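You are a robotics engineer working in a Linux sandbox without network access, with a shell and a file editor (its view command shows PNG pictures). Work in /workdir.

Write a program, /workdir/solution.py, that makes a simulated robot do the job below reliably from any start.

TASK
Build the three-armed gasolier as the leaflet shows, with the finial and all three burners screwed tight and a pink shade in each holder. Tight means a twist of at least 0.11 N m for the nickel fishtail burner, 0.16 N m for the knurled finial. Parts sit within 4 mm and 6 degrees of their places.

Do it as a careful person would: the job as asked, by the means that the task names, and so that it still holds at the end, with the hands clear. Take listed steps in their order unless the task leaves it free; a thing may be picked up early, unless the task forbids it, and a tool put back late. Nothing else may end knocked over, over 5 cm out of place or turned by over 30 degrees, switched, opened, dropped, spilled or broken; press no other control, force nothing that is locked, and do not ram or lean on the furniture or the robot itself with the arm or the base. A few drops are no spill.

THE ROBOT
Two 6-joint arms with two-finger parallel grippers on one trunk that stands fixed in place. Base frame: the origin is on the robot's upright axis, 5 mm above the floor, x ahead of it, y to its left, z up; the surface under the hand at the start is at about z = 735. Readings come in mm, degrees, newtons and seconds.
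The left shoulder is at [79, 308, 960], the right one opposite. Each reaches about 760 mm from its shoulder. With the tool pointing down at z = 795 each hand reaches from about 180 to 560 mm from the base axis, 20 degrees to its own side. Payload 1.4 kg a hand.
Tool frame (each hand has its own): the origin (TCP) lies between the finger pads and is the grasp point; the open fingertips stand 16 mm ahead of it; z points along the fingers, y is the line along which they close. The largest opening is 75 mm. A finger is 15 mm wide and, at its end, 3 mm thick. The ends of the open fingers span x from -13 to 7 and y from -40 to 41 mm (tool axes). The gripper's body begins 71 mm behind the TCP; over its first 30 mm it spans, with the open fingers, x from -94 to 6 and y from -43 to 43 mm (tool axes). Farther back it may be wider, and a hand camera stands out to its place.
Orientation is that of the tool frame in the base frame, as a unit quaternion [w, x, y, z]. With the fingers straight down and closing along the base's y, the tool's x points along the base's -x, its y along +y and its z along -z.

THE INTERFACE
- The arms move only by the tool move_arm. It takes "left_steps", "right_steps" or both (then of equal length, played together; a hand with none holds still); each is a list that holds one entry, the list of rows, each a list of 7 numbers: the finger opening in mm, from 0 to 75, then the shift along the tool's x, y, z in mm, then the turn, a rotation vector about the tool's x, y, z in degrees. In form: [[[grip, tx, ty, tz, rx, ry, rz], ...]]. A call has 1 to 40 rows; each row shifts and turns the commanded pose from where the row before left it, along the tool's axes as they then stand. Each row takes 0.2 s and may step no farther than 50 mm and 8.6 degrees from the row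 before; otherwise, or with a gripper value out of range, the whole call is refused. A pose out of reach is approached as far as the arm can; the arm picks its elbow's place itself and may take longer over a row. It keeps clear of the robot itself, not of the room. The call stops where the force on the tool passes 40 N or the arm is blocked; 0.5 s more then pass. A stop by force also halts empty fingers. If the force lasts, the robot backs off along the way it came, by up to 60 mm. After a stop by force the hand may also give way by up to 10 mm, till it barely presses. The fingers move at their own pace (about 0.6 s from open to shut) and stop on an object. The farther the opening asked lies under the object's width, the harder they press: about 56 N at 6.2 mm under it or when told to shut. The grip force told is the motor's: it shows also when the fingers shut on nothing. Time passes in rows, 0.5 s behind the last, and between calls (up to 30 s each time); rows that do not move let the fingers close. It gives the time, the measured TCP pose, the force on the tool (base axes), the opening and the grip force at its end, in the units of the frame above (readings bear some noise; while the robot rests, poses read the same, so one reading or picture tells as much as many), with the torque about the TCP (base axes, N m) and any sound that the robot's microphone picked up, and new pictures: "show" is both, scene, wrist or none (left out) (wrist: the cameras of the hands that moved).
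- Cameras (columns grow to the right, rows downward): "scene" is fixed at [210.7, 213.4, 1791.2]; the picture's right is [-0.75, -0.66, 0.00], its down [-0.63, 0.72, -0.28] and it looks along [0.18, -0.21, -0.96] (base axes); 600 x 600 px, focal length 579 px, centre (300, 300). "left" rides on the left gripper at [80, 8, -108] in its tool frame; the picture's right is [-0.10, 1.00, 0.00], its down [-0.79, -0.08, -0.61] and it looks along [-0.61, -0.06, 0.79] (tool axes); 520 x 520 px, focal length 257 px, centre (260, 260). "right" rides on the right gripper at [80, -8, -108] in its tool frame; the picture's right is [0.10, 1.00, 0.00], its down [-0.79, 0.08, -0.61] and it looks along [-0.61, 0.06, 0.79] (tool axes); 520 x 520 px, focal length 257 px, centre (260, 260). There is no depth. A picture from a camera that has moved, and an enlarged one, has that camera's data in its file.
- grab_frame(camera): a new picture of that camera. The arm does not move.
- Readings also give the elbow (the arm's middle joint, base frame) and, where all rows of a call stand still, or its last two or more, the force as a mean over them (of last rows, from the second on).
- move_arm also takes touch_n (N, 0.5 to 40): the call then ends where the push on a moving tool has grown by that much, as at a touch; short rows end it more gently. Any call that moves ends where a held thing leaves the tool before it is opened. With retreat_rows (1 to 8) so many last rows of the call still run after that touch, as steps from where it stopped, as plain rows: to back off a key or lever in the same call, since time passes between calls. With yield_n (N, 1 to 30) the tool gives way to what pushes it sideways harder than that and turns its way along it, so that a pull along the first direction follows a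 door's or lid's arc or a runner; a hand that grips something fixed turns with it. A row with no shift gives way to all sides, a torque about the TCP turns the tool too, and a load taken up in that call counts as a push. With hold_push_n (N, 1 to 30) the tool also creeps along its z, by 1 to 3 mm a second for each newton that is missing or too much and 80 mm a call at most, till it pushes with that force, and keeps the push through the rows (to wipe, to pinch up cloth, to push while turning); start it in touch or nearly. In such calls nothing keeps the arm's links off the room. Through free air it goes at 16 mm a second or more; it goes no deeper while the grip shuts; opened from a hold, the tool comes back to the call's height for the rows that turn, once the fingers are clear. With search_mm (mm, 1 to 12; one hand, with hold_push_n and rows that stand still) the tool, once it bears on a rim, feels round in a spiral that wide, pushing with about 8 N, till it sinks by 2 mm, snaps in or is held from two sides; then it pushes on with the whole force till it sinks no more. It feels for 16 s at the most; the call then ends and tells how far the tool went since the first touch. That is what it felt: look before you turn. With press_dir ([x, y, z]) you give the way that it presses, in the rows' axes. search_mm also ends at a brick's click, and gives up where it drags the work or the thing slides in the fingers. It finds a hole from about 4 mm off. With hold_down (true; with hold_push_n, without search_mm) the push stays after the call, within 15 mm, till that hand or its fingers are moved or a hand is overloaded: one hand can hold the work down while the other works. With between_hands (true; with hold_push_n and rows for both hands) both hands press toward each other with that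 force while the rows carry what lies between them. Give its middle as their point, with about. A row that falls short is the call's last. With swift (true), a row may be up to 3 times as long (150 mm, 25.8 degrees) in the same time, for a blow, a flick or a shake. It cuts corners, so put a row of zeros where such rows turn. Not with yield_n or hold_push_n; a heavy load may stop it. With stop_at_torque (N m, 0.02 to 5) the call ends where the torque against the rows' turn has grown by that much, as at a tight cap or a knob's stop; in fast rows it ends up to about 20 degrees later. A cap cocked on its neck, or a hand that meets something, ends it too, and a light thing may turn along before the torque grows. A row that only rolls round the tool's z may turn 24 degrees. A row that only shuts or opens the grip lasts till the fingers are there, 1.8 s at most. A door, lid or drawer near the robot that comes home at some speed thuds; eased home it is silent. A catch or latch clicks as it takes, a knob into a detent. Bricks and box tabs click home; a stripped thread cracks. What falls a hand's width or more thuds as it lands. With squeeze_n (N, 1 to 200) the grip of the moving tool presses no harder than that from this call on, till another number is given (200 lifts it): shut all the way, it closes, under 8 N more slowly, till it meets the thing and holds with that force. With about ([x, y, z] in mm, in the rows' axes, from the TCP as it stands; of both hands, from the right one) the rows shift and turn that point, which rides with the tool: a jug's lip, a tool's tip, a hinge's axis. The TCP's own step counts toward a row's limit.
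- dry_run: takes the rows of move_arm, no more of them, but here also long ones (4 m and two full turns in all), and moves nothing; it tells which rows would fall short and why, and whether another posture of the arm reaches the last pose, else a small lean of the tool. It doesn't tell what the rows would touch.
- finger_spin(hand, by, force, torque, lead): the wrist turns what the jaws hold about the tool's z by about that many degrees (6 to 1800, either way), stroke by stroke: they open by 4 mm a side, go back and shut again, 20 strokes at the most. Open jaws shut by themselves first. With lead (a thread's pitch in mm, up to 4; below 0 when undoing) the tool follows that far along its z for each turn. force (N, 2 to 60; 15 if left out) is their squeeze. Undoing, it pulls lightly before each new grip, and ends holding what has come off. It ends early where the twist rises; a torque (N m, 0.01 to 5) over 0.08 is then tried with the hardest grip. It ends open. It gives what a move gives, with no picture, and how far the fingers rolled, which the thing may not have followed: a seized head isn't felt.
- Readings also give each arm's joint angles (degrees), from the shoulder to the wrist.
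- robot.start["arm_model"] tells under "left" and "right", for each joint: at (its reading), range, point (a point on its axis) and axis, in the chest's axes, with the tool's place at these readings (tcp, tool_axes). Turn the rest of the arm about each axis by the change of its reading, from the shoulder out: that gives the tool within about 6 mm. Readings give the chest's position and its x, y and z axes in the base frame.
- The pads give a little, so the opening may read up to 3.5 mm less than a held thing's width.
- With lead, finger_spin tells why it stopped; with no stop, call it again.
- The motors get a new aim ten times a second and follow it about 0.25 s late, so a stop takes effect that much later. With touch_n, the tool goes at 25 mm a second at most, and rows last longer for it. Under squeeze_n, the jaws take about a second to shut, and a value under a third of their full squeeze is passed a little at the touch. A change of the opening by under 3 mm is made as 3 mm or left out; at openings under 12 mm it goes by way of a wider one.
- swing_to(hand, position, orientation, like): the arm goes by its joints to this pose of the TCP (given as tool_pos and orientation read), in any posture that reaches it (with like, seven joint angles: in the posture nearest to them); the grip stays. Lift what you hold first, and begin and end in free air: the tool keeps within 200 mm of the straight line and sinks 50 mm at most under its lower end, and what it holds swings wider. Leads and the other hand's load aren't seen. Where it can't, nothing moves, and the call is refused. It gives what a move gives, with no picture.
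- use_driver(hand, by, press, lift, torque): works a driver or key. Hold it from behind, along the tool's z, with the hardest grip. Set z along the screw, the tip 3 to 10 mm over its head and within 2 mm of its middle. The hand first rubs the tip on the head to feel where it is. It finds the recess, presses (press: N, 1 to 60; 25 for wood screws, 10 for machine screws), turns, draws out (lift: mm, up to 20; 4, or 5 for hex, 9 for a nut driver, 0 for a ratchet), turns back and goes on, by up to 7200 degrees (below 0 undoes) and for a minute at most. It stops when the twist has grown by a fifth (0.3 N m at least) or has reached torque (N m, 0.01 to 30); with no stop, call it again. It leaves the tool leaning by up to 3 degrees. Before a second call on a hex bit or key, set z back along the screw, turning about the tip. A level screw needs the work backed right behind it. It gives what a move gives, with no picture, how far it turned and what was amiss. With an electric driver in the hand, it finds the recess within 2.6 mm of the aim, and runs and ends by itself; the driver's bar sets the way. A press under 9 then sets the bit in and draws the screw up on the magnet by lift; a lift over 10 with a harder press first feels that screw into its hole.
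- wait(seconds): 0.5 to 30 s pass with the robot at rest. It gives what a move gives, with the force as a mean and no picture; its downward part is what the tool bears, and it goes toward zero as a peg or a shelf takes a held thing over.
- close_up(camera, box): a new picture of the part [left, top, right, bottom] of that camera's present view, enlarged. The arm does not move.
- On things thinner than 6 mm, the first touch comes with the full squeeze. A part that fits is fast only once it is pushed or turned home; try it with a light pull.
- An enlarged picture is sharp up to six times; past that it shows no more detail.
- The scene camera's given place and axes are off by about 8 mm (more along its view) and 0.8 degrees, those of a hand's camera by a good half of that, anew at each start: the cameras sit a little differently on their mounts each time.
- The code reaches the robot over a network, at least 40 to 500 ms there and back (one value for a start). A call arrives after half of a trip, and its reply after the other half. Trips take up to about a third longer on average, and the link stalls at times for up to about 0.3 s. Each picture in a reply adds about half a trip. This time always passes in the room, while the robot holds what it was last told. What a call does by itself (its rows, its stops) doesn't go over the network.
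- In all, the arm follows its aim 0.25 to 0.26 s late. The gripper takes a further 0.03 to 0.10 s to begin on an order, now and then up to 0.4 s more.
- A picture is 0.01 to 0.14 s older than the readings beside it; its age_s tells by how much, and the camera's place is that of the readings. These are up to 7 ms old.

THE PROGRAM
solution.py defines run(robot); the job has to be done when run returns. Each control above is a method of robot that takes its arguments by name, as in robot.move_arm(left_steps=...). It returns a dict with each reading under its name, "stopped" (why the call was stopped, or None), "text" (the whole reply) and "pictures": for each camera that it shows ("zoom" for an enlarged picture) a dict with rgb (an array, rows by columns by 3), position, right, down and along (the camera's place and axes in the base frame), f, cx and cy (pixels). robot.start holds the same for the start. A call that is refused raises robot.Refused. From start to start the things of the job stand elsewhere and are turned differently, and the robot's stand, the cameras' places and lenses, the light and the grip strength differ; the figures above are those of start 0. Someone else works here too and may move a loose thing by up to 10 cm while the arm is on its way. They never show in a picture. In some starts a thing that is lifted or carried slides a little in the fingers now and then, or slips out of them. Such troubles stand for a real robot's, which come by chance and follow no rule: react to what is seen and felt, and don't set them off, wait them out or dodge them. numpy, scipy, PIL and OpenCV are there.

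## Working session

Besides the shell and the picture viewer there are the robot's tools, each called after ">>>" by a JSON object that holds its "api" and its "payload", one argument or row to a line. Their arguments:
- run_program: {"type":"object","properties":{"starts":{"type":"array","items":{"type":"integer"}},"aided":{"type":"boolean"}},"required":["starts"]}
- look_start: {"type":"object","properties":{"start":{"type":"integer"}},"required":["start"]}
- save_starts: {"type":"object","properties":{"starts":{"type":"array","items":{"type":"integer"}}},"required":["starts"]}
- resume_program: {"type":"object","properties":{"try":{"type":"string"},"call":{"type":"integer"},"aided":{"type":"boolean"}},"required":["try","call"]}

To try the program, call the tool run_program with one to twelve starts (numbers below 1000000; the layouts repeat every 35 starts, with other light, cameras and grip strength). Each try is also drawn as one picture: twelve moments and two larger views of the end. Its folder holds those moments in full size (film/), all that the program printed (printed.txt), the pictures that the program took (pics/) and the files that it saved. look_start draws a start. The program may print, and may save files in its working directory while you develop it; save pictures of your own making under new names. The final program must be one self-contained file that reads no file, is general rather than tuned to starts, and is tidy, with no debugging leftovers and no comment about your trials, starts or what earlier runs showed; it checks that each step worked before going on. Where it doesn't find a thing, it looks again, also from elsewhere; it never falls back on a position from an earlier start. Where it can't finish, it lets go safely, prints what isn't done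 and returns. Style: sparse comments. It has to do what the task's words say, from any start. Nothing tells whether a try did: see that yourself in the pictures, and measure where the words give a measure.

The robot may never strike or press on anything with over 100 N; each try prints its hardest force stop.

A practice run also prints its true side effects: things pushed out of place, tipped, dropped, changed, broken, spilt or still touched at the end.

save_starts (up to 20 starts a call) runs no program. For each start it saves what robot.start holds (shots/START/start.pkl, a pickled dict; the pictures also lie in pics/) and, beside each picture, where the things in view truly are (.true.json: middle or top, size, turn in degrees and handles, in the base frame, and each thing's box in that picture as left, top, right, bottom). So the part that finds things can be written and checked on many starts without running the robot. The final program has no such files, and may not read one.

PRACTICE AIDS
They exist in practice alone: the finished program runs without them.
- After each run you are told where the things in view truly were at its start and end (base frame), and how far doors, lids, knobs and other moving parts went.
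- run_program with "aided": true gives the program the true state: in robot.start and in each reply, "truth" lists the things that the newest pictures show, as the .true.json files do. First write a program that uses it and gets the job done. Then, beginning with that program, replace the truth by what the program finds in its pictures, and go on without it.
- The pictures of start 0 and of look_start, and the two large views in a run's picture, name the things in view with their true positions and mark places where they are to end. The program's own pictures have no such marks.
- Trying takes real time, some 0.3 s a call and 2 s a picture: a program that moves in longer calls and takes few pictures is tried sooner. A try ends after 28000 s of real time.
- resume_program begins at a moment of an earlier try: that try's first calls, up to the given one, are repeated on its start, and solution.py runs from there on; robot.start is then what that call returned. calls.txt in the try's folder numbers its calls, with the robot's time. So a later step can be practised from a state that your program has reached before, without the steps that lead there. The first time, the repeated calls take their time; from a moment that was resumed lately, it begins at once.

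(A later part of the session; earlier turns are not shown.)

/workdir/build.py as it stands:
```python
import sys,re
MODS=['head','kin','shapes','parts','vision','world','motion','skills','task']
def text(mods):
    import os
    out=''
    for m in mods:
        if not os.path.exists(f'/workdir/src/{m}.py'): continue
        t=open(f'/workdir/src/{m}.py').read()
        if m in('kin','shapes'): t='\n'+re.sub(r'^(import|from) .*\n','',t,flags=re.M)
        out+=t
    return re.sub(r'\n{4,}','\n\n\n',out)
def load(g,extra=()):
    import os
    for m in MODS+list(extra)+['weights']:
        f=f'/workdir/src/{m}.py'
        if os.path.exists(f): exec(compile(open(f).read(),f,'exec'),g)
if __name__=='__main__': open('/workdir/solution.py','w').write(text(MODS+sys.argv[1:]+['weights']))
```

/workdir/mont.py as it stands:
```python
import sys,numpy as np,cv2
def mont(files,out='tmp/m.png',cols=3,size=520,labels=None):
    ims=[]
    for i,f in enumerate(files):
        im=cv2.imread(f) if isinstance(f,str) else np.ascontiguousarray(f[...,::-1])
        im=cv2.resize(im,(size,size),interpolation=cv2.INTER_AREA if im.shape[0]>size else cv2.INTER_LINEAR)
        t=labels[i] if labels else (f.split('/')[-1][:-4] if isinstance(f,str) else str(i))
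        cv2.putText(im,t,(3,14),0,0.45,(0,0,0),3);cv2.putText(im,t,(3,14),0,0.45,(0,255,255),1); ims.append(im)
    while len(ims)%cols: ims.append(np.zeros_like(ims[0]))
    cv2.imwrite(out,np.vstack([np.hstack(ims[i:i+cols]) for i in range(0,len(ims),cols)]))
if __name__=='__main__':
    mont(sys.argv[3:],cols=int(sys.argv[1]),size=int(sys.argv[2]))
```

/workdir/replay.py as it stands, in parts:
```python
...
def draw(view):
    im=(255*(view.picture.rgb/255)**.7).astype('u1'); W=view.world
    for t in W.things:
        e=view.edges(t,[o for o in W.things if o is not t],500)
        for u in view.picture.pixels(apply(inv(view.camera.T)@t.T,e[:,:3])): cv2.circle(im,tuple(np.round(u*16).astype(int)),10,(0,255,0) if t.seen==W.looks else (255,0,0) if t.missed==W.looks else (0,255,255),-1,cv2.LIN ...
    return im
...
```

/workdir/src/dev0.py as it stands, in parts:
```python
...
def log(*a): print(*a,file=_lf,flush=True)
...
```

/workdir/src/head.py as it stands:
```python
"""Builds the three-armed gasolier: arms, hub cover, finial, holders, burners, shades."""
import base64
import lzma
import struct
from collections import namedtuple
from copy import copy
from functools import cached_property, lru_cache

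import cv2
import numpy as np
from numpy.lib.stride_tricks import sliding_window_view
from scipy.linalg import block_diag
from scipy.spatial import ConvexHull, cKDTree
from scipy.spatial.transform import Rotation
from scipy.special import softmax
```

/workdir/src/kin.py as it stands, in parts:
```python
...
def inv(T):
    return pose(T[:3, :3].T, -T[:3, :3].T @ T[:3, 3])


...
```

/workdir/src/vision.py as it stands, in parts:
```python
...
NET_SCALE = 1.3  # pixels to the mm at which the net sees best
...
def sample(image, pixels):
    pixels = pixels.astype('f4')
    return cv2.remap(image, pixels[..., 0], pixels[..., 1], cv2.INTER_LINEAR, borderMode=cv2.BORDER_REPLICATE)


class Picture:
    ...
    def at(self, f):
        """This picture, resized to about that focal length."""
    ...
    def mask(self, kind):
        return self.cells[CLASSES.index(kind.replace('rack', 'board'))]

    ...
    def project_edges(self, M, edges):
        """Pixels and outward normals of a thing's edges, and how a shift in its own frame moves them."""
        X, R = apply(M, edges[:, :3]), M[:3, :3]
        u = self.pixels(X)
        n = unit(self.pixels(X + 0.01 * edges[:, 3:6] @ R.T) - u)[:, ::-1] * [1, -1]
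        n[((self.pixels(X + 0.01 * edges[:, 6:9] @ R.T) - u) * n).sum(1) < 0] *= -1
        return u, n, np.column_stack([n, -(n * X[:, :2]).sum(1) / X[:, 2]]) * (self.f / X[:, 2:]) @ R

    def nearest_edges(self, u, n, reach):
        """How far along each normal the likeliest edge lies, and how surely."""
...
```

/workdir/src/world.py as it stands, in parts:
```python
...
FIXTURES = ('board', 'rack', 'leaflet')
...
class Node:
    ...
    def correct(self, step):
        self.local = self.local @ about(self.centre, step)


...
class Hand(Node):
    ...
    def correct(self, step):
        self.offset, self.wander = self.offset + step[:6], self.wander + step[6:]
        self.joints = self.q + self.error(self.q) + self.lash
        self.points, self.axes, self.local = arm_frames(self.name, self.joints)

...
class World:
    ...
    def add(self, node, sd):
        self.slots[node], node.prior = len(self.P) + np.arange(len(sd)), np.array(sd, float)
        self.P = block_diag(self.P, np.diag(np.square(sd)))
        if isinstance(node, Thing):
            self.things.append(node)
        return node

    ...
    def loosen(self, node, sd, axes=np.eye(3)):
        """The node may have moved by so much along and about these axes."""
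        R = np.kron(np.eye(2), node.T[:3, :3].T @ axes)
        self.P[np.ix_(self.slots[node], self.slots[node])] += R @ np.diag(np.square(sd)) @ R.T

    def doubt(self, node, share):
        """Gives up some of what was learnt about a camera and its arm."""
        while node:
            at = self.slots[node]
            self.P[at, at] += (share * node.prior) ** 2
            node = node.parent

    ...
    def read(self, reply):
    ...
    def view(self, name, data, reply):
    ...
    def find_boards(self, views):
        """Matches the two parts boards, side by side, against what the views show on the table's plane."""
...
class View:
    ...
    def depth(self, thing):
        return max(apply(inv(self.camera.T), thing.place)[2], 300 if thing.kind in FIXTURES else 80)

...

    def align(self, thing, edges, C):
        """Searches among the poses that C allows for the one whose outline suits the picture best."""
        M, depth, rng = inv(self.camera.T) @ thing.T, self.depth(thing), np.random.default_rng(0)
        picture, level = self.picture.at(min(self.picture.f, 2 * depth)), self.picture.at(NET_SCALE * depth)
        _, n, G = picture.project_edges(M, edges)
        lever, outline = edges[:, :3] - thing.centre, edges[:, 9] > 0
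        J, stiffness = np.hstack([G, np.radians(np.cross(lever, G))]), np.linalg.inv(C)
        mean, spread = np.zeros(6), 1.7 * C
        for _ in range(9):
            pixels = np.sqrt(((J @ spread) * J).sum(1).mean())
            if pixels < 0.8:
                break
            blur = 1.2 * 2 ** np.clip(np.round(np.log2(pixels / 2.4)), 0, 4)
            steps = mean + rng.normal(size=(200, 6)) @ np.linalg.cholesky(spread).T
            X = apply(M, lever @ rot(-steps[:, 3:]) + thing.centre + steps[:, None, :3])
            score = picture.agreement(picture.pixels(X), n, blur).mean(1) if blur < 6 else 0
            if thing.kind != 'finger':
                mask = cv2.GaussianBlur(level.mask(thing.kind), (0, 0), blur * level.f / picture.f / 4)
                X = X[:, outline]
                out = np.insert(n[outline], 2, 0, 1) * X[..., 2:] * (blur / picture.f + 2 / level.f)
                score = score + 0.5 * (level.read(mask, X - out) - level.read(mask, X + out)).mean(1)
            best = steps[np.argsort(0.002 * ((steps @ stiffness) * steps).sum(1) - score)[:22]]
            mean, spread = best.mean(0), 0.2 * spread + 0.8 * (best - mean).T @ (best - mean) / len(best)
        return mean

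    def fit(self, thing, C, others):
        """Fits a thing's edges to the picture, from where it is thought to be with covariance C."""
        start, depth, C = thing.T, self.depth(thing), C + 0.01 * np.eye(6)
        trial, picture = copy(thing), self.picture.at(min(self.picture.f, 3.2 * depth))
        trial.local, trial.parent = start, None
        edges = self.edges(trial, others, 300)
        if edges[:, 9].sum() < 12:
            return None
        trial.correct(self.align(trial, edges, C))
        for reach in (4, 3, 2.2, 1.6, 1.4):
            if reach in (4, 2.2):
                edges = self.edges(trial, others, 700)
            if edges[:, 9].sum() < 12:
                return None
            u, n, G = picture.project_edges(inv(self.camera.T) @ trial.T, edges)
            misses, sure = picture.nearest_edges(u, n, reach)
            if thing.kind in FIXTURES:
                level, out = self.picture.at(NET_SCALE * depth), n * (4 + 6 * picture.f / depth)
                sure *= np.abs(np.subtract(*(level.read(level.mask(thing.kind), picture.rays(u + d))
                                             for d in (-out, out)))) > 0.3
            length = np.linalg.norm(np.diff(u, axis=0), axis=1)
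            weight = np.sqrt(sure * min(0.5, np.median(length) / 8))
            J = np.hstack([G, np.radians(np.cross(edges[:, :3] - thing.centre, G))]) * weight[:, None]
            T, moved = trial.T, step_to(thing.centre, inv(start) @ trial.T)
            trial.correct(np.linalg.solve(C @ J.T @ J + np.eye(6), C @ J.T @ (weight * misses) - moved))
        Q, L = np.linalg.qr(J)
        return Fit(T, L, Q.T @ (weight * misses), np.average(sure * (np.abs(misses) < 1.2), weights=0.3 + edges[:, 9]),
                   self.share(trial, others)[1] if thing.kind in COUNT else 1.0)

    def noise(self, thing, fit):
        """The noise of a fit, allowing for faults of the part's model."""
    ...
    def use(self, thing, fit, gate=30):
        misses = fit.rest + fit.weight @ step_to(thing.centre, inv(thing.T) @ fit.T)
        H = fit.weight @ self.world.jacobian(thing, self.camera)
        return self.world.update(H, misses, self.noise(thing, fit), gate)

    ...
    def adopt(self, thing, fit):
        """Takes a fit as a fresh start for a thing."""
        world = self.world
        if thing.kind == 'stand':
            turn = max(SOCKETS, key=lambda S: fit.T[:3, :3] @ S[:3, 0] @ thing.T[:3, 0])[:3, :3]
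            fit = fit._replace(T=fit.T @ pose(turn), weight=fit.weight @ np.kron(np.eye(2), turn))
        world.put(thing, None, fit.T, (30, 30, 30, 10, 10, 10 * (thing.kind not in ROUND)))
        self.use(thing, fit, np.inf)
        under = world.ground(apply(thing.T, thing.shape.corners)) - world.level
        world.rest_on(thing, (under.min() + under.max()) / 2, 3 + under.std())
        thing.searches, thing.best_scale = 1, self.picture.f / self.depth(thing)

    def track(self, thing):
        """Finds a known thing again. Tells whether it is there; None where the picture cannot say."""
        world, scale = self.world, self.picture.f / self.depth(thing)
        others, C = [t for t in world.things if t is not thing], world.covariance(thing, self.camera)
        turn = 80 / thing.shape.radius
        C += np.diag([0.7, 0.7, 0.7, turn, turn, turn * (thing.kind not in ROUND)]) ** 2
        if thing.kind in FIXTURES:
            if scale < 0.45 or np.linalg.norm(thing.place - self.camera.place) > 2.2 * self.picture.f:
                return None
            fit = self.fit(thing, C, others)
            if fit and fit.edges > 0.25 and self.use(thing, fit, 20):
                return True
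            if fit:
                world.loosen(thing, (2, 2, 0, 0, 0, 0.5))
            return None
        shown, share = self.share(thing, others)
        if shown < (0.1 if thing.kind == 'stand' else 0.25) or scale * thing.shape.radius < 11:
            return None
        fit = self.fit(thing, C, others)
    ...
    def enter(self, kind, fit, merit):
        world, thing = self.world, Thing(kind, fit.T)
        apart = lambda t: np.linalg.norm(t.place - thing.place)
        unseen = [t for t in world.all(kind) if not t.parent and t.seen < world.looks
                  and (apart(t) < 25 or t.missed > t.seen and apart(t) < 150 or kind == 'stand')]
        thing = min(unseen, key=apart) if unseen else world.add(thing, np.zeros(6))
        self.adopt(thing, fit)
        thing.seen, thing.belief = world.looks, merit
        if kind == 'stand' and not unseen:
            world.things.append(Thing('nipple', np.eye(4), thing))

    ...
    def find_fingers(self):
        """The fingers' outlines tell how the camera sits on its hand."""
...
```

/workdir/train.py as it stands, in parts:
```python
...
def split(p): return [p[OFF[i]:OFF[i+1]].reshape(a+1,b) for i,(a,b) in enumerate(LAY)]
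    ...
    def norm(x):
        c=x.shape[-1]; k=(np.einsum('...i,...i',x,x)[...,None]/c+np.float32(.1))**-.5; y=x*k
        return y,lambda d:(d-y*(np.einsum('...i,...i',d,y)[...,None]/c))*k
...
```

```bash
cd /workdir && cat replay.py && cat src/dev0.py src/e4.py && cat rall.sh
```

```text
import os,sys,pickle,time; os.environ['OPENBLAS_NUM_THREADS']='1'
import build; build.load(globals()); np.set_printoptions(precision=1,suppress=True,linewidth=200); cv2.setNumThreads(0)
from mont import mont
def draw(view):
    im=(255*(view.picture.rgb/255)**.7).astype('u1'); W=view.world
    for t in W.things:
        e=view.edges(t,[o for o in W.things if o is not t],500)
        for u in view.picture.pixels(apply(inv(view.camera.T)@t.T,e[:,:3])): cv2.circle(im,tuple(np.round(u*16).astype(int)),10,(0,255,0) if t.seen==W.looks else (255,0,0) if t.missed==W.looks else (0,255,255),-1,cv2.LINE_AA,4)
    return im
def err(t,objs,A=np.eye(4)):
    T=A@t.T; d,To=min(((np.linalg.norm(apply(To,t.centre)-apply(T,t.centre)),To) for k,To in objs if k==t.kind),key=lambda x:x[0])
    a=np.degrees(np.arccos(np.clip(T[:3,2]@To[:3,2],-1,1)))
    if t.kind in('arm','stand')+FIXTURES: a=min(np.linalg.norm(rotvec(T[:3,:3].T@To[:3,:3]@S[:3,:3])) for S in SOCKETS[:3 if t.kind=='stand' else 1])
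    return d,a
REC=[]; CUR=[None]; _use=View.use
def use(self,thing,fit,gate=30):
    if CUR[0] is not None and thing.kind in COUNT:
        c,objs,tag=CUR[0]; A=self.camera.T@inv(c[0]); To=min((A@T for k,T in objs if k==thing.kind),key=lambda T:np.linalg.norm(apply(T,thing.centre)-apply(fit.T,thing.centre)))
        if thing.kind=='stand': To=max((To@pose(S[:3,:3]) for S in SOCKETS),key=lambda T:T[:3,0]@fit.T[:3,0])
        elif thing.kind!='arm': To=pose(turning(fit.T[:3,2],To[:3,2])@fit.T[:3,:3],To[:3,3])
        d=step_to(thing.centre,inv(To)@fit.T); way=unit(apply(inv(To),self.camera.place)-thing.centre); m=fit.rest+fit.weight@d
        if c[1]>.25: REC.append((thing.kind,self.picture.f/self.depth(thing),self.depth(thing),fit.edges,fit.share,np.linalg.norm(np.cross(d[:3],way)),d[:3]@way,np.linalg.norm(d[3:]),m@np.linalg.solve(self.noise(thing,fit),m),tag))
    return _use(self,thing,fit,gate)
View.use=use
if __name__=='__main__':
  N=int(sys.argv[1]); show=eval(os.environ.get('SHOW','[]')); ims=[]; ALL={}
  for run in sys.argv[2:]:
    L=pickle.load(open(run+'/log.pkl','rb')); F=pickle.load(open(run+'/fit.pkl','rb')); W=World(); W.read(L[0]); t0=time.process_time()
    load=lambda e:W.view(e['cam'],dict(list(e['pictures'].values())[0],rgb=cv2.imread(f"{run}/{e['file']}")[...,::-1].copy()),e)
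    import glob; sp=dict(L[0]['pictures']['scene'],rgb=cv2.imread(sorted(glob.glob(run+'/pics/*scene.png'))[0])[...,::-1].copy())
    V=[W.view('scene',sp,L[0]),load(L[1]),load(L[2])]
    for v in V[1:]: v.find_fingers()
    print(run[-3:],W.find_boards(V),['%.0f/%.0f'%err(t,F['objs']) for t in W.things],end=''); A=np.eye(4); last=0; n=0; E=[]
    if 0 in show: ims.append(draw(V[0]))
    for e in L[1:N]:
        W.read(e)
        if e['call']=='move_arm': last=e['n']
        if 'file' not in e: continue
        c=F['cams'][('scene',0) if e['cam']=='scene' else (e['cam'],last)]; CUR[0]=c,F['objs'],(run[-3:],e['n']); v=load(e); v.study(); n+=1; CUR[0]=None
        if e['n'] in show or (int(run[-3:]),e['n']) in show: ims.append(draw(v))
        if c[1]>.25 and e['cam']!='scene' and e['n']>15:
            for t in W.things:
                if t.seen==W.looks and t.kind in COUNT and v.depth(t)<300:
                    d,a=err(t,F['objs'],c[0]@inv(v.camera.T)); ALL.setdefault(t.kind,[]).append((d,a))
                    if d>4 or a>10: E.append((e['n'],t.kind,round(d),round(a)))
    P=[t for t in W.things if t.kind in COUNT]; D=np.array([min((apply(T,t.centre)-t.place for k,T in F['objs'] if k==t.kind),key=np.linalg.norm) for t in P]); A=pose(None,np.median(D,0))
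    print(' t %.2f'%((time.process_time()-t0)/n),A[:3,3],{k:len(W.all(k)) for k in COUNT if len(W.all(k))!=COUNT[k]},' '.join('%s %.0f/%.0f%s@%.1f'%(t.kind[:3],*err(t,F['objs'],A),'' if t.belief>1.4 or t.parent else '?',t.best_scale) for t in W.things if t.kind!='nipple' and max(err(t,F['objs'],A))>4),E[:6],flush=True)
  for k,e in ALL.items(): print(k,len(e),np.median(e,0),np.percentile(e,90,0))
  pickle.dump(REC,open(f'tmp/rec{sys.argv[2][-3:]}.pkl','wb'))
  if ims: mont(ims,cols=3,size=460)
import time, pickle, os
np.set_printoptions(precision=2, suppress=True, linewidth=200)
class Rig:
    def __init__(s, robot):
        s.r=robot; s.state=dict(robot.start); s.log=[]; s.n=0
        s.cmd={h:s.read(h) for h in HANDS}; s.grip={h:75.0 for h in HANDS}
        s.keep('start',robot.start,{})
    def keep(s,name,r,kw):
        e={k:v for k,v in s.state.items() if k not in('pictures','arm_model')}
        e['call']=name; e['n']=s.n; e['kw']=kw; e['cmd']={h:s.cmd[h].copy() for h in HANDS}
        e['pictures']={c:{k:v for k,v in p.items() if k!='rgb'} for c,p in (r.get('pictures') or {}).items()}
        s.log.append(e)
    def call(s,name,**kw):
        r=getattr(s.r,name)(**kw); s.n+=1
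        s.state.update({k:v for k,v in r.items() if v is None or not isinstance(v,str) or k in('text','stopped')}); s.keep(name,r,kw); return r
    def save(s): pickle.dump(s.log,open('log.pkl','wb'))
    def read(s,h):
        w,x,y,z=s.state[h+'_orientation']
        return pose(Rotation.from_quat([x,y,z,w]).as_matrix(),s.state[h+'_tool_pos'])
    def q(s,h): return np.delete(s.state[h+'_joint angles'],2)
    def rows(s,h,Ts,mm=40,deg=8):
        rows=[];poses=[];A=s.cmd[h]
        for B in Ts:
            rv=rotvec(B[:3,:3]@A[:3,:3].T); d=B[:3,3]-A[:3,3]
            n=int(max(1,np.ceil(np.linalg.norm(d)/mm),np.ceil(np.linalg.norm(rv)/deg))); P=A
            for i in range(1,n+1):
                Q=pose(rot(rv*i/n)@A[:3,:3],A[:3,3]+d*i/n); D=inv(P)@Q
                rows.append([float(s.grip[h]),*map(float,D[:3,3]),*map(float,rotvec(D[:3,:3]))]); poses.append(Q); P=Q
            A=B
        return rows,poses
    def go(s,h,*Ts,mm=40,deg=8,**kw):
        rows,poses=s.rows(h,Ts,mm,deg)
        for i in range(0,len(rows),40):
            s.cmd[h]=poses[min(i+39,len(rows)-1)]
            r=s.call('move_arm',**{h+'_steps':[rows[i:i+40]]},**kw)
            if r['stopped']: print('STOP',r['stopped']); break
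        return r
    def err(s,h):
        T=s.read(h); C=s.cmd[h]
        return f"dp{T[:3,3]-C[:3,3]} dr{rotvec(T[:3,:3]@C[:3,:3].T)} dq{s.q(h)-joints_for(h,C)[0]} F{s.state[h+'_wrist_force']} M{s.state[h+'_wrist_torque']} t{s.state['clock']}"
CAM={h:pose(np.array([[-0.0995*SIDE[h],0.995,0],[-0.788,-0.0788*SIDE[h],-0.6106],[-0.6076,-0.0608*SIDE[h],0.792]]).T,[80,8*SIDE[h],-108]) for h in HANDS}
import cv2
_lf=open('log.txt','w')
def log(*a): print(*a,file=_lf,flush=True)
def proj(p,X):
    d=np.asarray(X,float)-p['position']; z=d@p['along']
    return np.array([d@p['right']/z*p['f']+p['cx'],d@p['down']/z*p['f']+p['cy']]),z
def snap(g,cam,name,box=None):
    r=g.call('grab_frame',camera=cam) if box is None else g.call('close_up',camera=cam,box=[int(b) for b in box])
    p=list(r['pictures'].values())[0]; f=f'{g.n:04d}_{name}.png'; cv2.imwrite(f,p['rgb'][...,::-1]); g.log[-1]['file']=f; g.log[-1]['cam']=cam
    return p
def zoom_at(g,cam,p,X,size,name):
    u,z=proj(p,X); W=p['rgb'].shape[0]; w=int(min(W,max(W/6,size*p['f']/z)))
    if z<0 or u.min()<0 or u.max()>W: return
    a=np.clip(np.round(u-w/2),0,W-w); return snap(g,cam,name,[*a,*(a+w)])
def run(robot):
    g=Rig(robot); rng=np.random.default_rng(int(abs(robot.start['pictures']['scene']['position'][0]*10)))
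    tr={}
    def note():
        for t in g.state['truth']: tr[t['name'],tuple(np.round(np.array(t['centre'])/10))]=t
    note()
    for c in HANDS: snap(g,c,c); note()
    for c in HANDS:
        for b in ([0,0,260,260],[260,0,520,260]): snap(g,c,c,b); note()
    bs=[t for t in tr.values() if 'board' in t['name']]; b=bs[0]
    B=pose(rot([0,0,b['yaw']+90]),[*b['centre'][:2],b['foot_top_z'][0]])@pose(None,(0,-570*('arm' in b['name']),0)); Bi=inv(B); z0=B[2,3]
    parts=[t for t in tr.values() if 'board' not in t['name'] and 'leaf' not in t['name']]
    fing=[build('finger').skin(14),build('finger-').skin(14)]; body={h:body_shape(CAM[h]).skin(25) for h in HANDS}
    def cloud(h,Q):
        P,A,T=arm_frames(h,Q); pts=np.vstack([fing[0]+[0,37,0],fing[1]-[0,37,0],fing[0],body[h]])
        L=[P[:,2]*(1-a)+P[:,3]*a for a in np.linspace(0,1,7)]+[P[:,1]*(1-a)+P[:,2]*a for a in (.4,.7)]+[P[:,4]+SIDE[h]*A[:,4]*65]
        return np.concatenate([apply(T,pts),np.stack(L,1)],1),np.r_[np.zeros(len(pts)),np.full(len(L),48)]
    def box(X,lo,hi): return np.linalg.norm(np.maximum(np.maximum(np.array(lo)-X,X-hi),0),axis=-1)
    from scipy.spatial import cKDTree
    def clear(h,Q):
        X,r=cloud(h,Q); Y=apply(Bi,X); d=np.minimum(Y[...,2]-25,Y[...,1]+367)
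        d=np.minimum(d,box(Y,(90,700,0),(420,900,220))); d=np.minimum(d,box(Y,(300,-330,0),(480,-130,150)))
        d=np.minimum(d,np.max([(175-Y[...,0])*.82+Y[...,2]*.57,abs(Y[...,1]-285)-235,Y[...,2]-268],0))
        for t in parts:
            c=t['centre']; d=np.minimum(d,np.hypot(np.maximum(np.hypot(X[...,0]-c[0],X[...,1]-c[1])-min(55,max(t['size'])*.6),0),np.maximum(X[...,2]-t['foot_top_z'][1],0)))
        d=np.minimum(d,box(X,(-200,-450,800),(150,450,880))); d=np.minimum(d,np.hypot(X[...,0],X[...,1])-40)
        o='left' if h=='right' else 'right'; O,ro=cloud(o,g.q(o)[None])
        d=np.minimum(d,cKDTree(O[0][ro==0]).query(X,distance_upper_bound=200)[0]-15); d=np.minimum(d,cKDTree(O[0][ro>0]).query(X,distance_upper_bound=200)[0]-55)
        own=np.where(r==0,np.hypot(X[...,0]-60,X[...,1]-300*SIDE[h])-90,999)
        return np.minimum(d-r,own).min()
    sp=robot.start['pictures']['scene']
    def scene_pics():
        snap(g,'scene','scene')
        for k in range(2): zoom_at(g,'scene',sp,np.array(parts[rng.integers(len(parts))]['centre'])+rng.normal(size=3)*30,rng.uniform(180,450),'scene')
    kinds=sorted({t['name'] for t in parts}); n=0; tries=0
    while n<NVIEW and tries<60000:
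        tries+=1; h=HANDS[(n//2)%2] if tries%3000<2500 else HANDS[rng.integers(2)]
        k=kinds[rng.integers(len(kinds))]; c=[t for t in parts if t['name']==k]; t=c[rng.integers(len(c))]; c=np.array(t['centre'])
        if c[1]*SIDE[h]<-230: continue
        hd=np.degrees(np.arctan2(c[1]-300*SIDE[h],c[0]-60))
        R=rot([0,0,hd])@rot([0,-rng.uniform(0,25),0])@tool_rotation(rng.uniform(-110,110),rng.uniform(-40,40),rng.normal()*8)
        dist=rng.uniform(*[(170,230),(200,300),(280,430)][n%3]); ray=unit([rng.uniform(-.4,.4),rng.uniform(-.7,-.05),1])
        T=pose(R,c-R@apply(CAM[h],ray*dist)); q,m=joints_for(h,T)
        if m<4: continue
        if clear(h,q[None])<22: continue
        q0=joints_for(h,g.cmd[h])[0]; Q=np.linspace(q0,q,int(abs(q-q0).max()/5)+2)
        if clear(h,Q[1:])<min(22,clear(h,Q[:1])-1): continue
        g.grip[h]=float(rng.choice([75,75,60,50,35,20,10,0])); Ts=list(arm_frames(h,Q[1:])[2])
        r=g.go(h,*Ts,Ts[-1],Ts[-1],mm=48,deg=8.4)
        if r['stopped']: g.cmd[h]=g.read(h)
        n+=1; p=snap(g,h,h); note()
        zoom_at(g,h,p,c,max(t['size'])*1.2+50,h)
        w=int(rng.uniform(200,330)); a=rng.integers(0,520-w); b=rng.integers(0,340-w); snap(g,h,h,[a,b,a+w,b+w])
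        if n%8==0: scene_pics()
    log(n,tries)
    g.save()
NVIEW=40
rm -f tmp/rec*.pkl; python replay.py $1 runs/012_start10* runs/012_start11[123] > tmp/r1.txt 2>&1 &
python replay.py $1 runs/012_start11[4-8] runs/012_start1[23]* > tmp/r2.txt 2>&1; wait
```

View /workdir/start0/pics/000_scene.png

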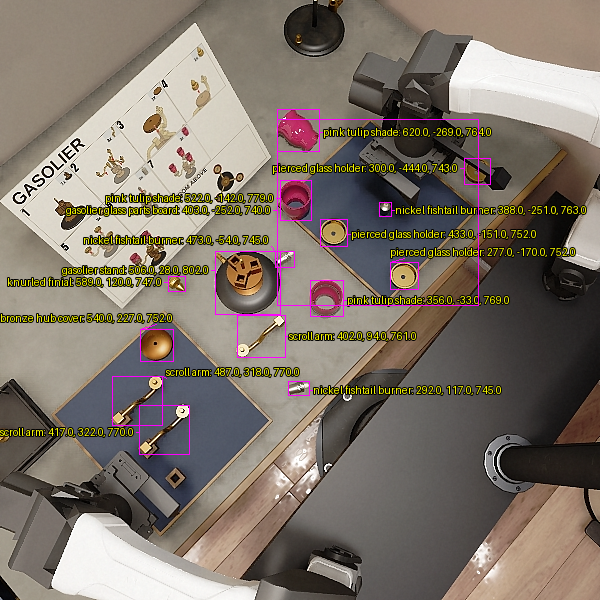

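```bash
cd /workdir && cat > tmp/bm.py <<'EOF'
import sys; sys.path.insert(0,'/workdir'); sys.argv=['x']
from replay import *
import glob
ims=[]
for run in ['runs/012_start116','runs/012_start106']:
    L=pickle.load(open(run+'/log.pkl','rb')); W=World(); W.read(L[0])
    load=lambda e:W.view(e['cam'],dict(list(e['pictures'].values())[0],rgb=cv2.imread(f"{run}/{e['file']}")[...,::-1].copy()),e)
    sp=dict(L[0]['pictures']['scene'],rgb=cv2.imread(sorted(glob.glob(run+'/pics/*scene.png'))[0])[...,::-1].copy())
    V=[W.view('scene',sp,L[0]),load(L[1]),load(L[2])]
    for v in V[1:]: v.find_fingers()
    W.find_boards(V)
    for v in V:
        im=draw(v); m=cv2.resize(v.picture.mask('board'),im.shape[:2]); im[...,0]=np.clip(im[...,0]+120*m,0,255); ims.append(im)
mont(ims,cols=3,size=460)
EOF
python tmp/bm.py
```

```text
(no output)
```

View /workdir/tmp/m.png

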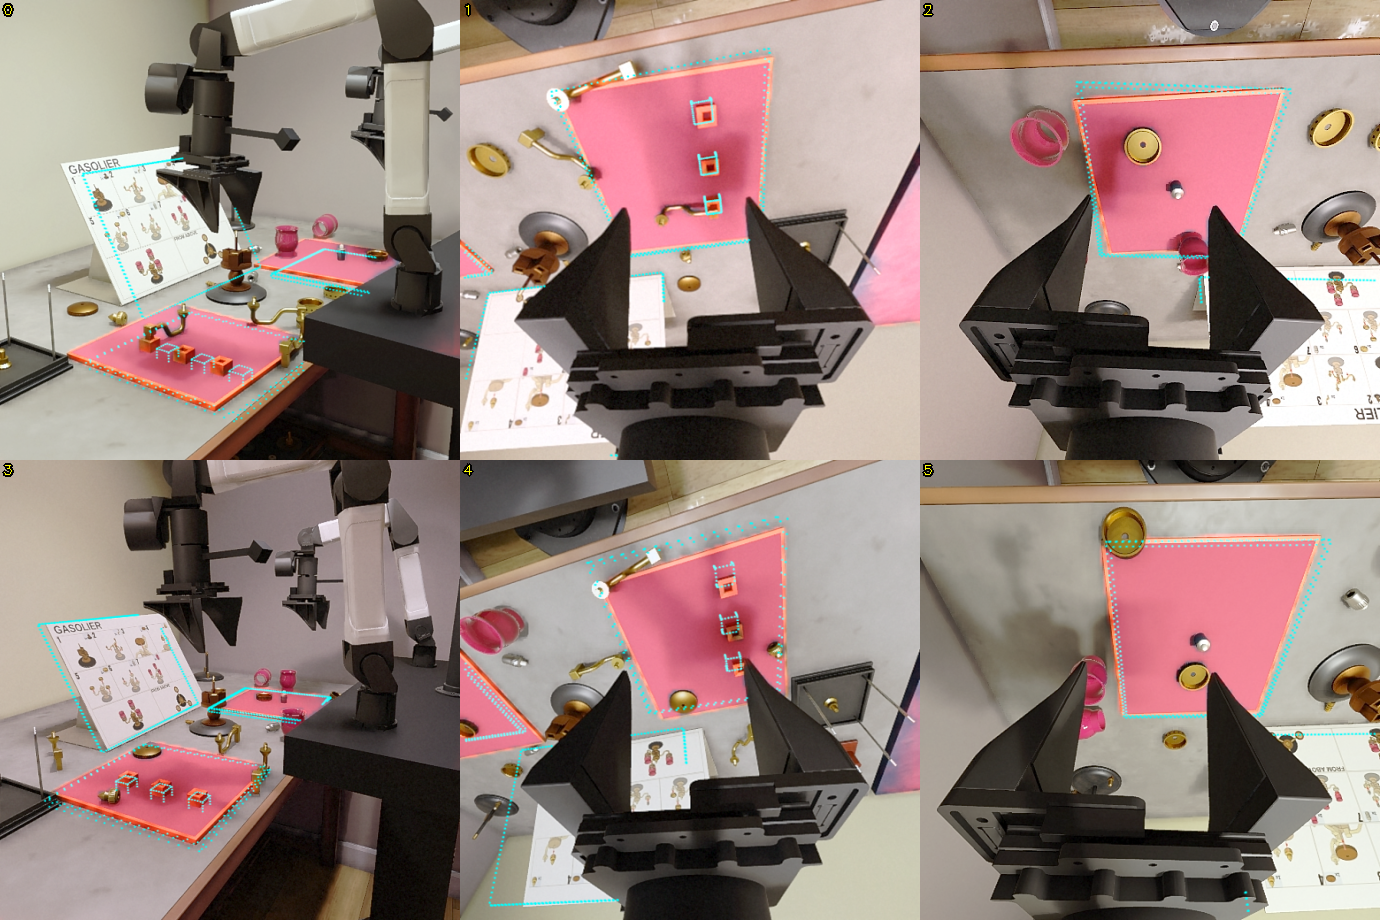

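```bash
cd /workdir && cat > tmp/lay.py <<'EOF'
import json,glob,numpy as np,pickle
np.set_printoptions(precision=0,suppress=True,linewidth=200)
def things(s):
    out={}
    for f in glob.glob(f'/workdir/shots/{s}/pics/*.true.json')+glob.glob(f'/workdir/shots/{s}/*.true.json'):
        d=json.load(open(f)); d=d if isinstance(d,list) else d.get('things')
        for t in d: out[t['name'],tuple(t['centre'])]=t
    return list(out.values())
if __name__=='__main__':
  for s in range(35):
    T=things(s); g=lambda n:next((t for t in T if n in t['name']),None)
    b=g('glass parts'); a=np.radians(b['yaw']+90); R=np.array([[np.cos(a),np.sin(a)],[-np.sin(a),np.cos(a)]])
    f=lambda t:None if t is None else np.r_[R@(np.array(t['centre'][:2])-b['centre'][:2]),t['yaw']-b['yaw']]
    print(s,np.array(b['centre']),round(b['yaw']+90),f(g('arm parts') or next(t for t in T if 'board' in t['name'] and t is not b)),f(g('leaf')),f(g('stand')),g('stand') and np.array(g('stand')['centre'][:2]),len(T))
EOF
python tmp/lay.py; grep -n "^def \|^class " off.py; sed -n '/^def truth_pose/,/^def /p' off.py
```

```text
8:class View:
16:def visible(v,objs,i,T=None):
29:def geom(v,M,e):
34:def strength(v,u,n,R,sig=0.8,step=1.0):
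40:def peaks(S,step=1.0,thr=0.03):
45:def draw(v,objs,T=None,k=1):
51:def kind_of(t): return 'rack' if 'arm parts' in t['name'] else t['name'].split()[-1]
52:def truth_pose(t,az=None):
60:def nudge(T,d,c):
66:def grip_mask(h):
73:def unmasked(v,X):
76:def orient(v,sig):
82:def oscore(v,u,n,sig):
85:def coarse_cam(v,objs,rng=40,rr=7):
99:def match(v,objs,i,R,e=None):
105:def bundle(groups,objs,sds,Rs=(4,3,2,1.5,1.2),keep=None,nominal=None):
def truth_pose(t,az=None):
    k=kind_of(t); R=rot([0,0,t['yaw']]); c=np.array([0,0,t['size'][2]/2.])
    if k=='stand': R=rot([0,0,t['yaw']+90]); c[0]=10
    if k in('board','rack','leaflet'): R=rot([0,0,t['yaw']+90]); c[0]=96.5*(k=='leaflet')
    elif k=='arm':
        c[0]=44.25; Q=rot(rot([0,0,az or 0])@[0,t['tilt'],0]); R=rot([0,0,t['yaw']-np.degrees(np.arctan2(Q[1,0],Q[0,0]))])@Q
    elif az is not None and k!='stand': R=rot([0,0,az])@rot([0,t['tilt'],0])
    return pose(R,t['centre']-R@c)
def nudge(T,d,c):Traceback (most recent call last):
  File "/workdir/tmp/lay.py", line 14, in <module>
    print(s,np.array(b['centre']),round(b['yaw']+90),f(g('arm parts') or next(t for t in T if 'board' in t['name'] and t is not b)),f(g('leaf')),f(g('stand')),g('stand') and np.array(g('stand')['centre'][:2]),len(T))
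                                                                         ~~~~^^^^^^^^^^^^^^^^^^^^^^^^^^^^^^^^^^^^^^^^^^^^^^^^^^^^^
StopIteration
```

```bash
cd /workdir && sed -i "s/f(g('arm parts') or next(t for t in T if 'board' in t\['name'\] and t is not b))/f(g('arm parts'))/" tmp/lay.py && python tmp/lay.py
```

```text
0 [ 403. -252.  740.] -4 None None [ 83. 287.   2.] [506.  28.] 16
1 [ 419. -112.  743.] 4 None None [ 77. 276.   2.] [477. 169.] 16
2 [ 421. -113.  753.] 2 None None [ 63. 280.   5.] [474. 169.] 16
3 [375. -68. 753.] 6 None None [ 43. 292.  -9.] [387. 227.] 16
4 [ 384. -111.  737.] 2 None None [ 65. 285.  -1.] [439. 176.] 16Traceback (most recent call last):
  File "/workdir/tmp/lay.py", line 12, in <module>
    b=g('glass parts'); a=np.radians(b['yaw']+90); R=np.array([[np.cos(a),np.sin(a)],[-np.sin(a),np.cos(a)]])
                                     ~^^^^^^^
TypeError: 'NoneType' object is not subscriptable
```

```bash
cd /workdir && ls shots/5 shots/5/* | head -20; sed -i "s#glob.glob(f'/workdir/shots/{s}/pics/\*.true.json')#glob.glob(f'/workdir/shots/{s}/**/*true.json',recursive=True)#" tmp/lay.py; python - <<'EOF'
import json,glob
for f in glob.glob('/workdir/shots/5/**/*true.json',recursive=True):
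    d=json.load(open(f)); print(f,type(d), (d.keys() if isinstance(d,dict) else len(d)))
    d=d if isinstance(d,list) else d['things']
    print([t['name'] for t in d]); print(d[0])
import pickle
L=pickle.load(open('/workdir/runs/012_start116/log.pkl','rb')); print(L[1]['truth'][:2]); print([e['text'] for e in L if e['call']=='move_arm'][0])
EOF
```

```text
shots/5/start.pkl

shots/5:
pics
start.pkl

shots/5/pics:
000_left.json
000_left.png
000_left.true.json
000_right.json
000_right.png
000_right.true.json
000_scene.json
000_scene.png
000_scene.true.json
/workdir/shots/5/pics/000_scene.true.json <class 'dict'> dict_keys(['time_s', 'things'])
['gasolier stand', 'scroll arm', 'pierced glass holder', 'pink tulip shade', 'scroll arm', 'pierced glass holder', 'pink tulip shade', 'scroll arm', 'pierced glass holder', 'pink tulip shade', 'bronze hub cover', 'nickel fishtail burner', 'nickel fishtail burner', 'nickel fishtail burner', 'knurled finial', 'gasolier arm parts board']
{'name': 'gasolier stand', 'centre': [535.0, 193.0, 805.0], 'size': [124.0, 144.0, 134.0], 'yaw': -84.0, 'tilt': 0, 'foot_top_z': [738.0, 872.0], 'box': [180, 244, 287, 364]}
/workdir/shots/5/pics/000_right.true.json <class 'dict'> dict_keys(['time_s', 'things'])
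['gasolier stand', 'scroll arm', 'pierced glass holder', 'pink tulip shade', 'scroll arm', 'pierced glass holder', 'pink tulip shade', 'scroll arm', 'pierced glass holder', 'pink tulip shade', 'bronze hub cover', 'nickel fishtail burner', 'nickel fishtail burner', 'nickel fishtail burner', 'knurled finial', 'gasolier arm parts board']
{'name': 'gasolier stand', 'centre': [535.0, 193.0, 805.0], 'size': [124.0, 144.0, 134.0], 'yaw': -84.0, 'tilt': 0, 'foot_top_z': [738.0, 872.0], 'box': [392, 267, 473, 355]}
/workdir/shots/5/pics/000_left.true.json <class 'dict'> dict_keys(['time_s', 'things'])
['gasolier stand', 'scroll arm', 'pierced glass holder', 'pink tulip shade', 'scroll arm', 'pierced glass holder', 'pink tulip shade', 'scroll arm', 'pierced glass holder', 'pink tulip shade', 'bronze hub cover', 'nickel fishtail burner', 'nickel fishtail burner', 'nickel fishtail burner', 'knurled finial', 'gasolier arm parts board']
{'name': 'gasolier stand', 'centre': [535.0, 193.0, 805.0], 'size': [124.0, 144.0, 134.0], 'yaw': -84.0, 'tilt': 0, 'foot_top_z': [738.0, 872.0], 'box': [101, 275, 142, 308]}
[{'name': 'gasolier stand', 'centre': [500.0, 158.0, 806.0], 'size': [124.0, 144.0, 134.0], 'yaw': -93.0, 'tilt': 0, 'foot_top_z': [739.0, 873.0]}, {'name': 'scroll arm', 'centre': [327.0, 255.0, 770.0], 'size': [103.0, 22.0, 55.0], 'yaw': 44.0, 'tilt': 4, 'foot_top_z': [739.0, 801.0]}]
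clock: 4.6
left_tool_pos: [531.9, 380.2, 825.3]
left_orientation: [-0.034, 0.628, 0.778, -0.015]
left_wrist_force: [-8.1, -1.1, -0.9]
left_mean force: [-11.86, -0.55, 0.05]
left_wrist_torque: [-0.05, 0.0, 0.03]
left_width: 20.0
left_finger_force: 0.0
left_joint angles: [-3.9, 60.1, 0.0, 50.1, 73.8, 91.4, -81.7]
left_elbow: [308.2, 317.1, 1092.1]
right_tool_pos: [323.0, -219.1, 975.2]
right_orientation: [-0.012, 0.0, 1.0, 0.002]
right_wrist_force: [-0.1, -0.6, -0.1]
right_mean force: [0.31, -0.13, 0.46]
right_wrist_torque: [-0.01, 0.01, 0.0]
right_width: 75.2
right_finger_force: 0.0
right_joint angles: [14.5, 11.1, 0.0, 93.8, 76.5, 89.4, 14.4]
right_elbow: [128.0, -282.0, 1219.1]
left joints allow a turn about the tool's z of: [30.0, -40.0]
chest position: [-0.1, -0.0, 960.0]
chest axes: [[1.0, 0.0, 0.0], [0.0, 1.0, 0.0], [0.0, 0.0, 1.0]]
```

```bash
cd /workdir && python - <<'EOF'
import glob,pickle,numpy as np
np.set_printoptions(precision=1,suppress=True,linewidth=200)
for r in sorted(glob.glob('runs/0*/fit.pkl')):
    F=pickle.load(open(r,'rb')); o=dict(F['objs'])
    if not all(k in o for k in('board','rack')): continue
    f=lambda T:np.r_[T[:2,3],np.degrees(np.arctan2(T[1,0],T[0,0]))]
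    print(r,f(o['board']),*[f(np.linalg.inv(o['board'])@o[k]) for k in('rack','leaflet','stand') if k in o])
EOF
```

```text
runs/008_start35/fit.pkl [ 403.1 -252.8   -3.9] [  0.1 571.   -0. ] [216.4 278.4   3.7] [ 73.6 287.1   1.9]
runs/008_start38/fit.pkl [374.9 -67.9   6. ] [ -6.5 561.1  -1.4] [199.  290.8  -1.3] [ 33.4 294.   -9.2]
runs/008_start40/fit.pkl [505.1 -99.6   7.5] [ 27.7 574.8  -0.8] [209.5 256.6   4.3] [ 58.  286.9  -1.7]
runs/008_start45/fit.pkl [ 474.2 -242.6   -3.7] [ -0.3 571.2   0. ] [199.3 274.1   4.9] [ 72.7 305.9   5.5]
runs/012_start106/fit.pkl [ 419.3 -112.4    4.2] [ -0.2 570.9  -0. ] [193.7 305.9   0.5] [ 68.5 276.4   1.6]
runs/012_start107/fit.pkl [ 421.  -112.9    2.1] [  0.1 571.1  -0.1] [225.8 287.7   3.7] [ 53.3 279.    5.1]
runs/012_start109/fit.pkl [ 383.5 -111.3    1.6] [  0.1 570.8   0.1] [185.8 267.1   0.2] [ 53.4 285.9  -0.6]
runs/012_start111/fit.pkl [ 375.6 -128.     1.4] [ -0. 571.   0.] [190.8 272.    2.6] [ 51.  290.4 -17.8]
runs/012_start112/fit.pkl [ 345.7 -114.8   -1.6] [  0. 571.   0.] [205.6 295.3  -7.4] [ 65.7 261.8  18.8]
runs/012_start113/fit.pkl [420.2 -96.8   1.3] [ -0.7 570.8   0. ] [223.  294.8  -3. ] [-36.3 274.9   1.5]
runs/012_start114/fit.pkl [ 398.9 -117.3    1.4] [ -0.2 571.2  -0. ] [230.1 274.4   1.6] [ 82.2 287.9  -7.3]
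runs/012_start116/fit.pkl [ 441.2 -162.2    6.1] [  5.  578.3  -2.5] [220.6 280.8  -2.7] [ 82.2 313.9  -9.5]
runs/012_start117/fit.pkl [ 382.6 -164.2   -4.5] [-30.9 580.    3.9] [212.4 294.5  -1.6] [ 38.5 298.5   3.9]
runs/012_start118/fit.pkl [ 483.  -202.5   -2.3] [-10.4 580.9  -1. ] [196.3 289.1  -3.4] [ 54.2 301.8   0.2]
runs/012_start125/fit.pkl [ 420.5 -175.1    0.9] [ -0.1 571.    0. ] [187.8 299.9   2. ] [ 50.  285.4   0. ]
runs/012_start136/fit.pkl [565.7 -55.9  42.1] [ -0.8 571.1   0.1] [232.4 292.4  -0.9] [ 72.7 305.7   0.6]
```

```bash
cd /workdir && python - <<'EOF'
import re
p='src/vision.py'; s=open(p).read()
s+='''
    def mask_edges(self, kind, u, n, reach):
        """How far along each normal the mask of that kind ends, and how surely."""
        d = np.linspace(-reach, reach, 60)
        inside = np.cumsum(sample(self.mask(kind), (u[:, None] + d[:, None] * n[:, None] - 1.5) / 4) - 0.5, 1)
        most = inside.max(1)
        return d[inside.argmax(1)] + reach / 60, np.clip(np.minimum(most, most - inside[:, -1]) / 2, 0, 1)
'''
open(p,'w').write(s)
p='src/world.py'; s=open(p).read()
a=s.index("        trial.correct(self.align(trial, edges, C))"); b=s.index("            length = np.linalg.norm(np.diff(u")
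s=s[:a]+'''        if thing.kind not in FIXTURES:
            trial.correct(self.align(trial, edges, C))
        for reach in (60, 45, 30, 20, 14, 2.2, 1.6, 1.4) if thing.kind in FIXTURES else (4, 3, 2.2, 1.6, 1.4):
            if reach in (30, 4, 2.2):
                edges = self.edges(trial, others, 700)
            if edges[:, 9].sum() < 12:
                return None
            level = self.picture.at(NET_SCALE * depth) if reach > 4 else picture
            u, n, G = level.project_edges(inv(self.camera.T) @ trial.T, edges)
            if reach > 4:
                misses, sure = level.mask_edges(thing.kind, u, n, reach)
                sure *= edges[:, 9] * (edges[:, 2] < (10 if thing.kind == 'rack' else np.inf)) / (4 + (20 * misses / reach) ** 2)
            else:
                misses, sure = level.nearest_edges(u, n, reach)
'''+s[b:]
a=s.index("        if thing.kind in FIXTURES:\n            if scale < 0.45"); b=s.index("        fit = self.fit(thing, C, others)\n        alike")
s=s[:a]+'''        if thing.kind in FIXTURES:
            if scale < 0.45 or self.picture.size / scale < 280:
                return None
            fit = self.fit(thing, C + np.diag([8, 8, 0, 0, 0, 2]) ** 2, others)
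            if fit and fit.edges > 0.25 and not self.use(thing, fit, 20) and fit.edges > 0.35:
                world.loosen(thing, (6, 6, 0, 0, 0, 1.5))
                world.doubt(self.camera, 0.05)
                self.use(thing, fit, 60)
            return None
        shown, share = self.share(thing, others)
        if shown < (0.1 if thing.kind == 'stand' else 0.25) or scale * thing.shape.radius < 11:
            return None
        scale = min(scale, 3) * shown ** 2
'''+s[b:]
s=s.replace('''        thing.searches, thing.best_scale = 1, self.picture.f / self.depth(thing)
''','''        thing.searches, thing.best_scale = 1, self.worth(thing, [t for t in world.things if t is not thing])
''')
s=s.replace('''    def align(self, thing''','''    def worth(self, thing, others):
        return min(self.picture.f / self.depth(thing), 3) * self.share(thing, others)[0] ** 2

    def align(self, thing''')
s=s.replace('''        thing = min(unseen, key=apart) if unseen else world.add(thing, np.zeros(6))
        self.adopt(thing, fit)
        thing.seen, thing.belief = world.looks, merit
''','''        worth, thing = self.worth(thing, []), min(unseen, key=apart) if unseen else world.add(thing, np.zeros(6))
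        if thing.missed > thing.seen or worth > 0.7 * thing.best_scale:
            self.adopt(thing, fit)
        thing.seen, thing.belief = world.looks, max(merit, thing.belief)
''')
open(p,'w').write(s)
EOF
time sh rall.sh 90; cat tmp/r1.txt tmp/r2.txt
```

```text
106 True ['9/2', '21/2', '13/1'] t 0.49 [-1.1 -5.3 -1.7] {}  [(16, 'burner', 13, 176)]
107 True ['8/0', '8/0', '16/4'] t 0.52 [-2.   0.5  4.1] {'shade': 4} fin 1/5@2.6 sha 608/35?@0.6 []
109 True ['13/2', '7/2', '25/2'] t 0.54 [-3.7  0.3 -0.7] {'shade': 4} sha 28/98?@0.3 []
111 True ['9/1', '6/1', '25/2'] t 0.47 [-7.8 -0.7 -1.9] {} boa 8/1@0.0 []
112 True ['19/0', '16/0', '25/7'] t 0.44 [ 2.4 -1.5  1.9] {} bur 2/8@2.4 []
113 True ['21/1', '13/1', '24/2'] t 0.59 [ 5.8 -0.7  1.5] {'burner': 4} bur 378/76?@1.0 [(16, 'shade', 8, 2), (16, 'burner', 9, 81), (18, 'shade', 8, 2), (20, 'shade', 4, 2), (22, 'shade', 4, 2)]
burner 137 [0.4 0.5] [1.2 1.9]
shade 128 [0.4 0.2] [1.  0.8]
holder 99 [0.4 0.3] [1.3 1. ]
stand 73 [0.4 0.2] [0.8 0.3]
arm 72 [0.4 0.3] [0.9 0.6]
cover 37 [0.5 0.2] [1.  0.3]
finial 30 [0.4 0.3] [1.1 0.7]
114 True ['19/1', '17/1', '35/1'] t 0.52 [ 4.9 -4.9 -1.9] {}  [(16, 'burner', 4, 28)]
116 True ['35/2', '24/0', '36/1'] t 0.49 [ 0.2 -1.8 -0.9] {} hol 10/8@1.3 bur 8/103@0.1 [(16, 'burner', 8, 12), (24, 'stand', 8, 4), (84, 'holder', 9, 8), (86, 'burner', 8, 99), (87, 'burner', 8, 103), (88, 'burner', 8, 103)]
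117 True ['20/3', '30/1', '22/4'] t 0.47 [-0.2  4.4  0.9] {}  [(36, 'holder', 17, 2)]
118 True ['24/2', '24/3', '27/6'] t 0.49 [ 2.9 -4.3 -1.1] {}  [(20, 'shade', 7, 3), (35, 'holder', 5, 7), (35, 'burner', 2, 12), (37, 'burner', 2, 10)]
125 True ['19/1', '24/1', '13/1'] t 0.52 [7.7 0.6 1.2] {}  []
136 True ['23/0', '24/0', '20/1'] t 0.53 [-4.1  2.  -0.8] {} sta 0/17@1.0 bur 2/9@1.8 sha 15/1@0.7 [(20, 'holder', 5, 2), (36, 'shade', 6, 2), (82, 'stand', 1, 17)]
burner 119 [0.5 0.5] [1.5 2.5]
shade 94 [0.5 0.2] [1.6 0.7]
stand 81 [0.5 0.2] [1.2 0.4]
arm 103 [0.6 0.2] [1.3 0.5]
finial 52 [1.  0.3] [1.4 0.7]
cover 37 [1.  0.3] [1.7 0.5]
holder 115 [0.4 0.3] [1.2 0.6]
real	3m34.128s
user	6m56.514s
sys	0m5.186s
```

```bash
cd /workdir && cat > src/e7.py <<'EOF'
def run(robot):
    short=lambda r:' | '.join(l for l in r['text'].split('\n') if not l.startswith(('right','chest','left_elbow','left_wrist')))
    r=robot.move_arm(left_steps=[[[75,20,10,10,0,0,0]]*2]); print(short(r))
    r=robot.dry_run(left_steps=[[[75,0,0,0,0,0,0]]]); print('DRY',r)
    r=robot.dry_run(left_steps=[[[75,-900,0,0,0,0,0]]]); print('DRY',r['text'])
    try: r=robot.finger_spin(hand='left',by=360,force=15,torque=0.2,lead=1.25); print('SPIN',short(r))
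    except robot.Refused as e: print('REF',e)
    r=robot.swing_to(hand='left',position=[300,350,950],orientation=[0,0,1,0]); print('SWING',short(r))
    r=robot.swing_to(hand='left',position=[300,350,950],orientation=[0,0,1,0]); print('SWING',short(r))
    r=robot.move_arm(left_steps=[[[0,0,0,0,0,0,0]]],squeeze_n=20); print('SQ',short(r))
    r=robot.close_up(camera='left',box=[100,100,200,200]); print('ZOOM',r['text'],r.keys())
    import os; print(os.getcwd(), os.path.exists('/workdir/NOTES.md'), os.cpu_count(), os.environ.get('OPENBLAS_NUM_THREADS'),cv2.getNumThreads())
EOF
cat src/head.py src/e7.py > solution.py
```

```text
(no output)
```

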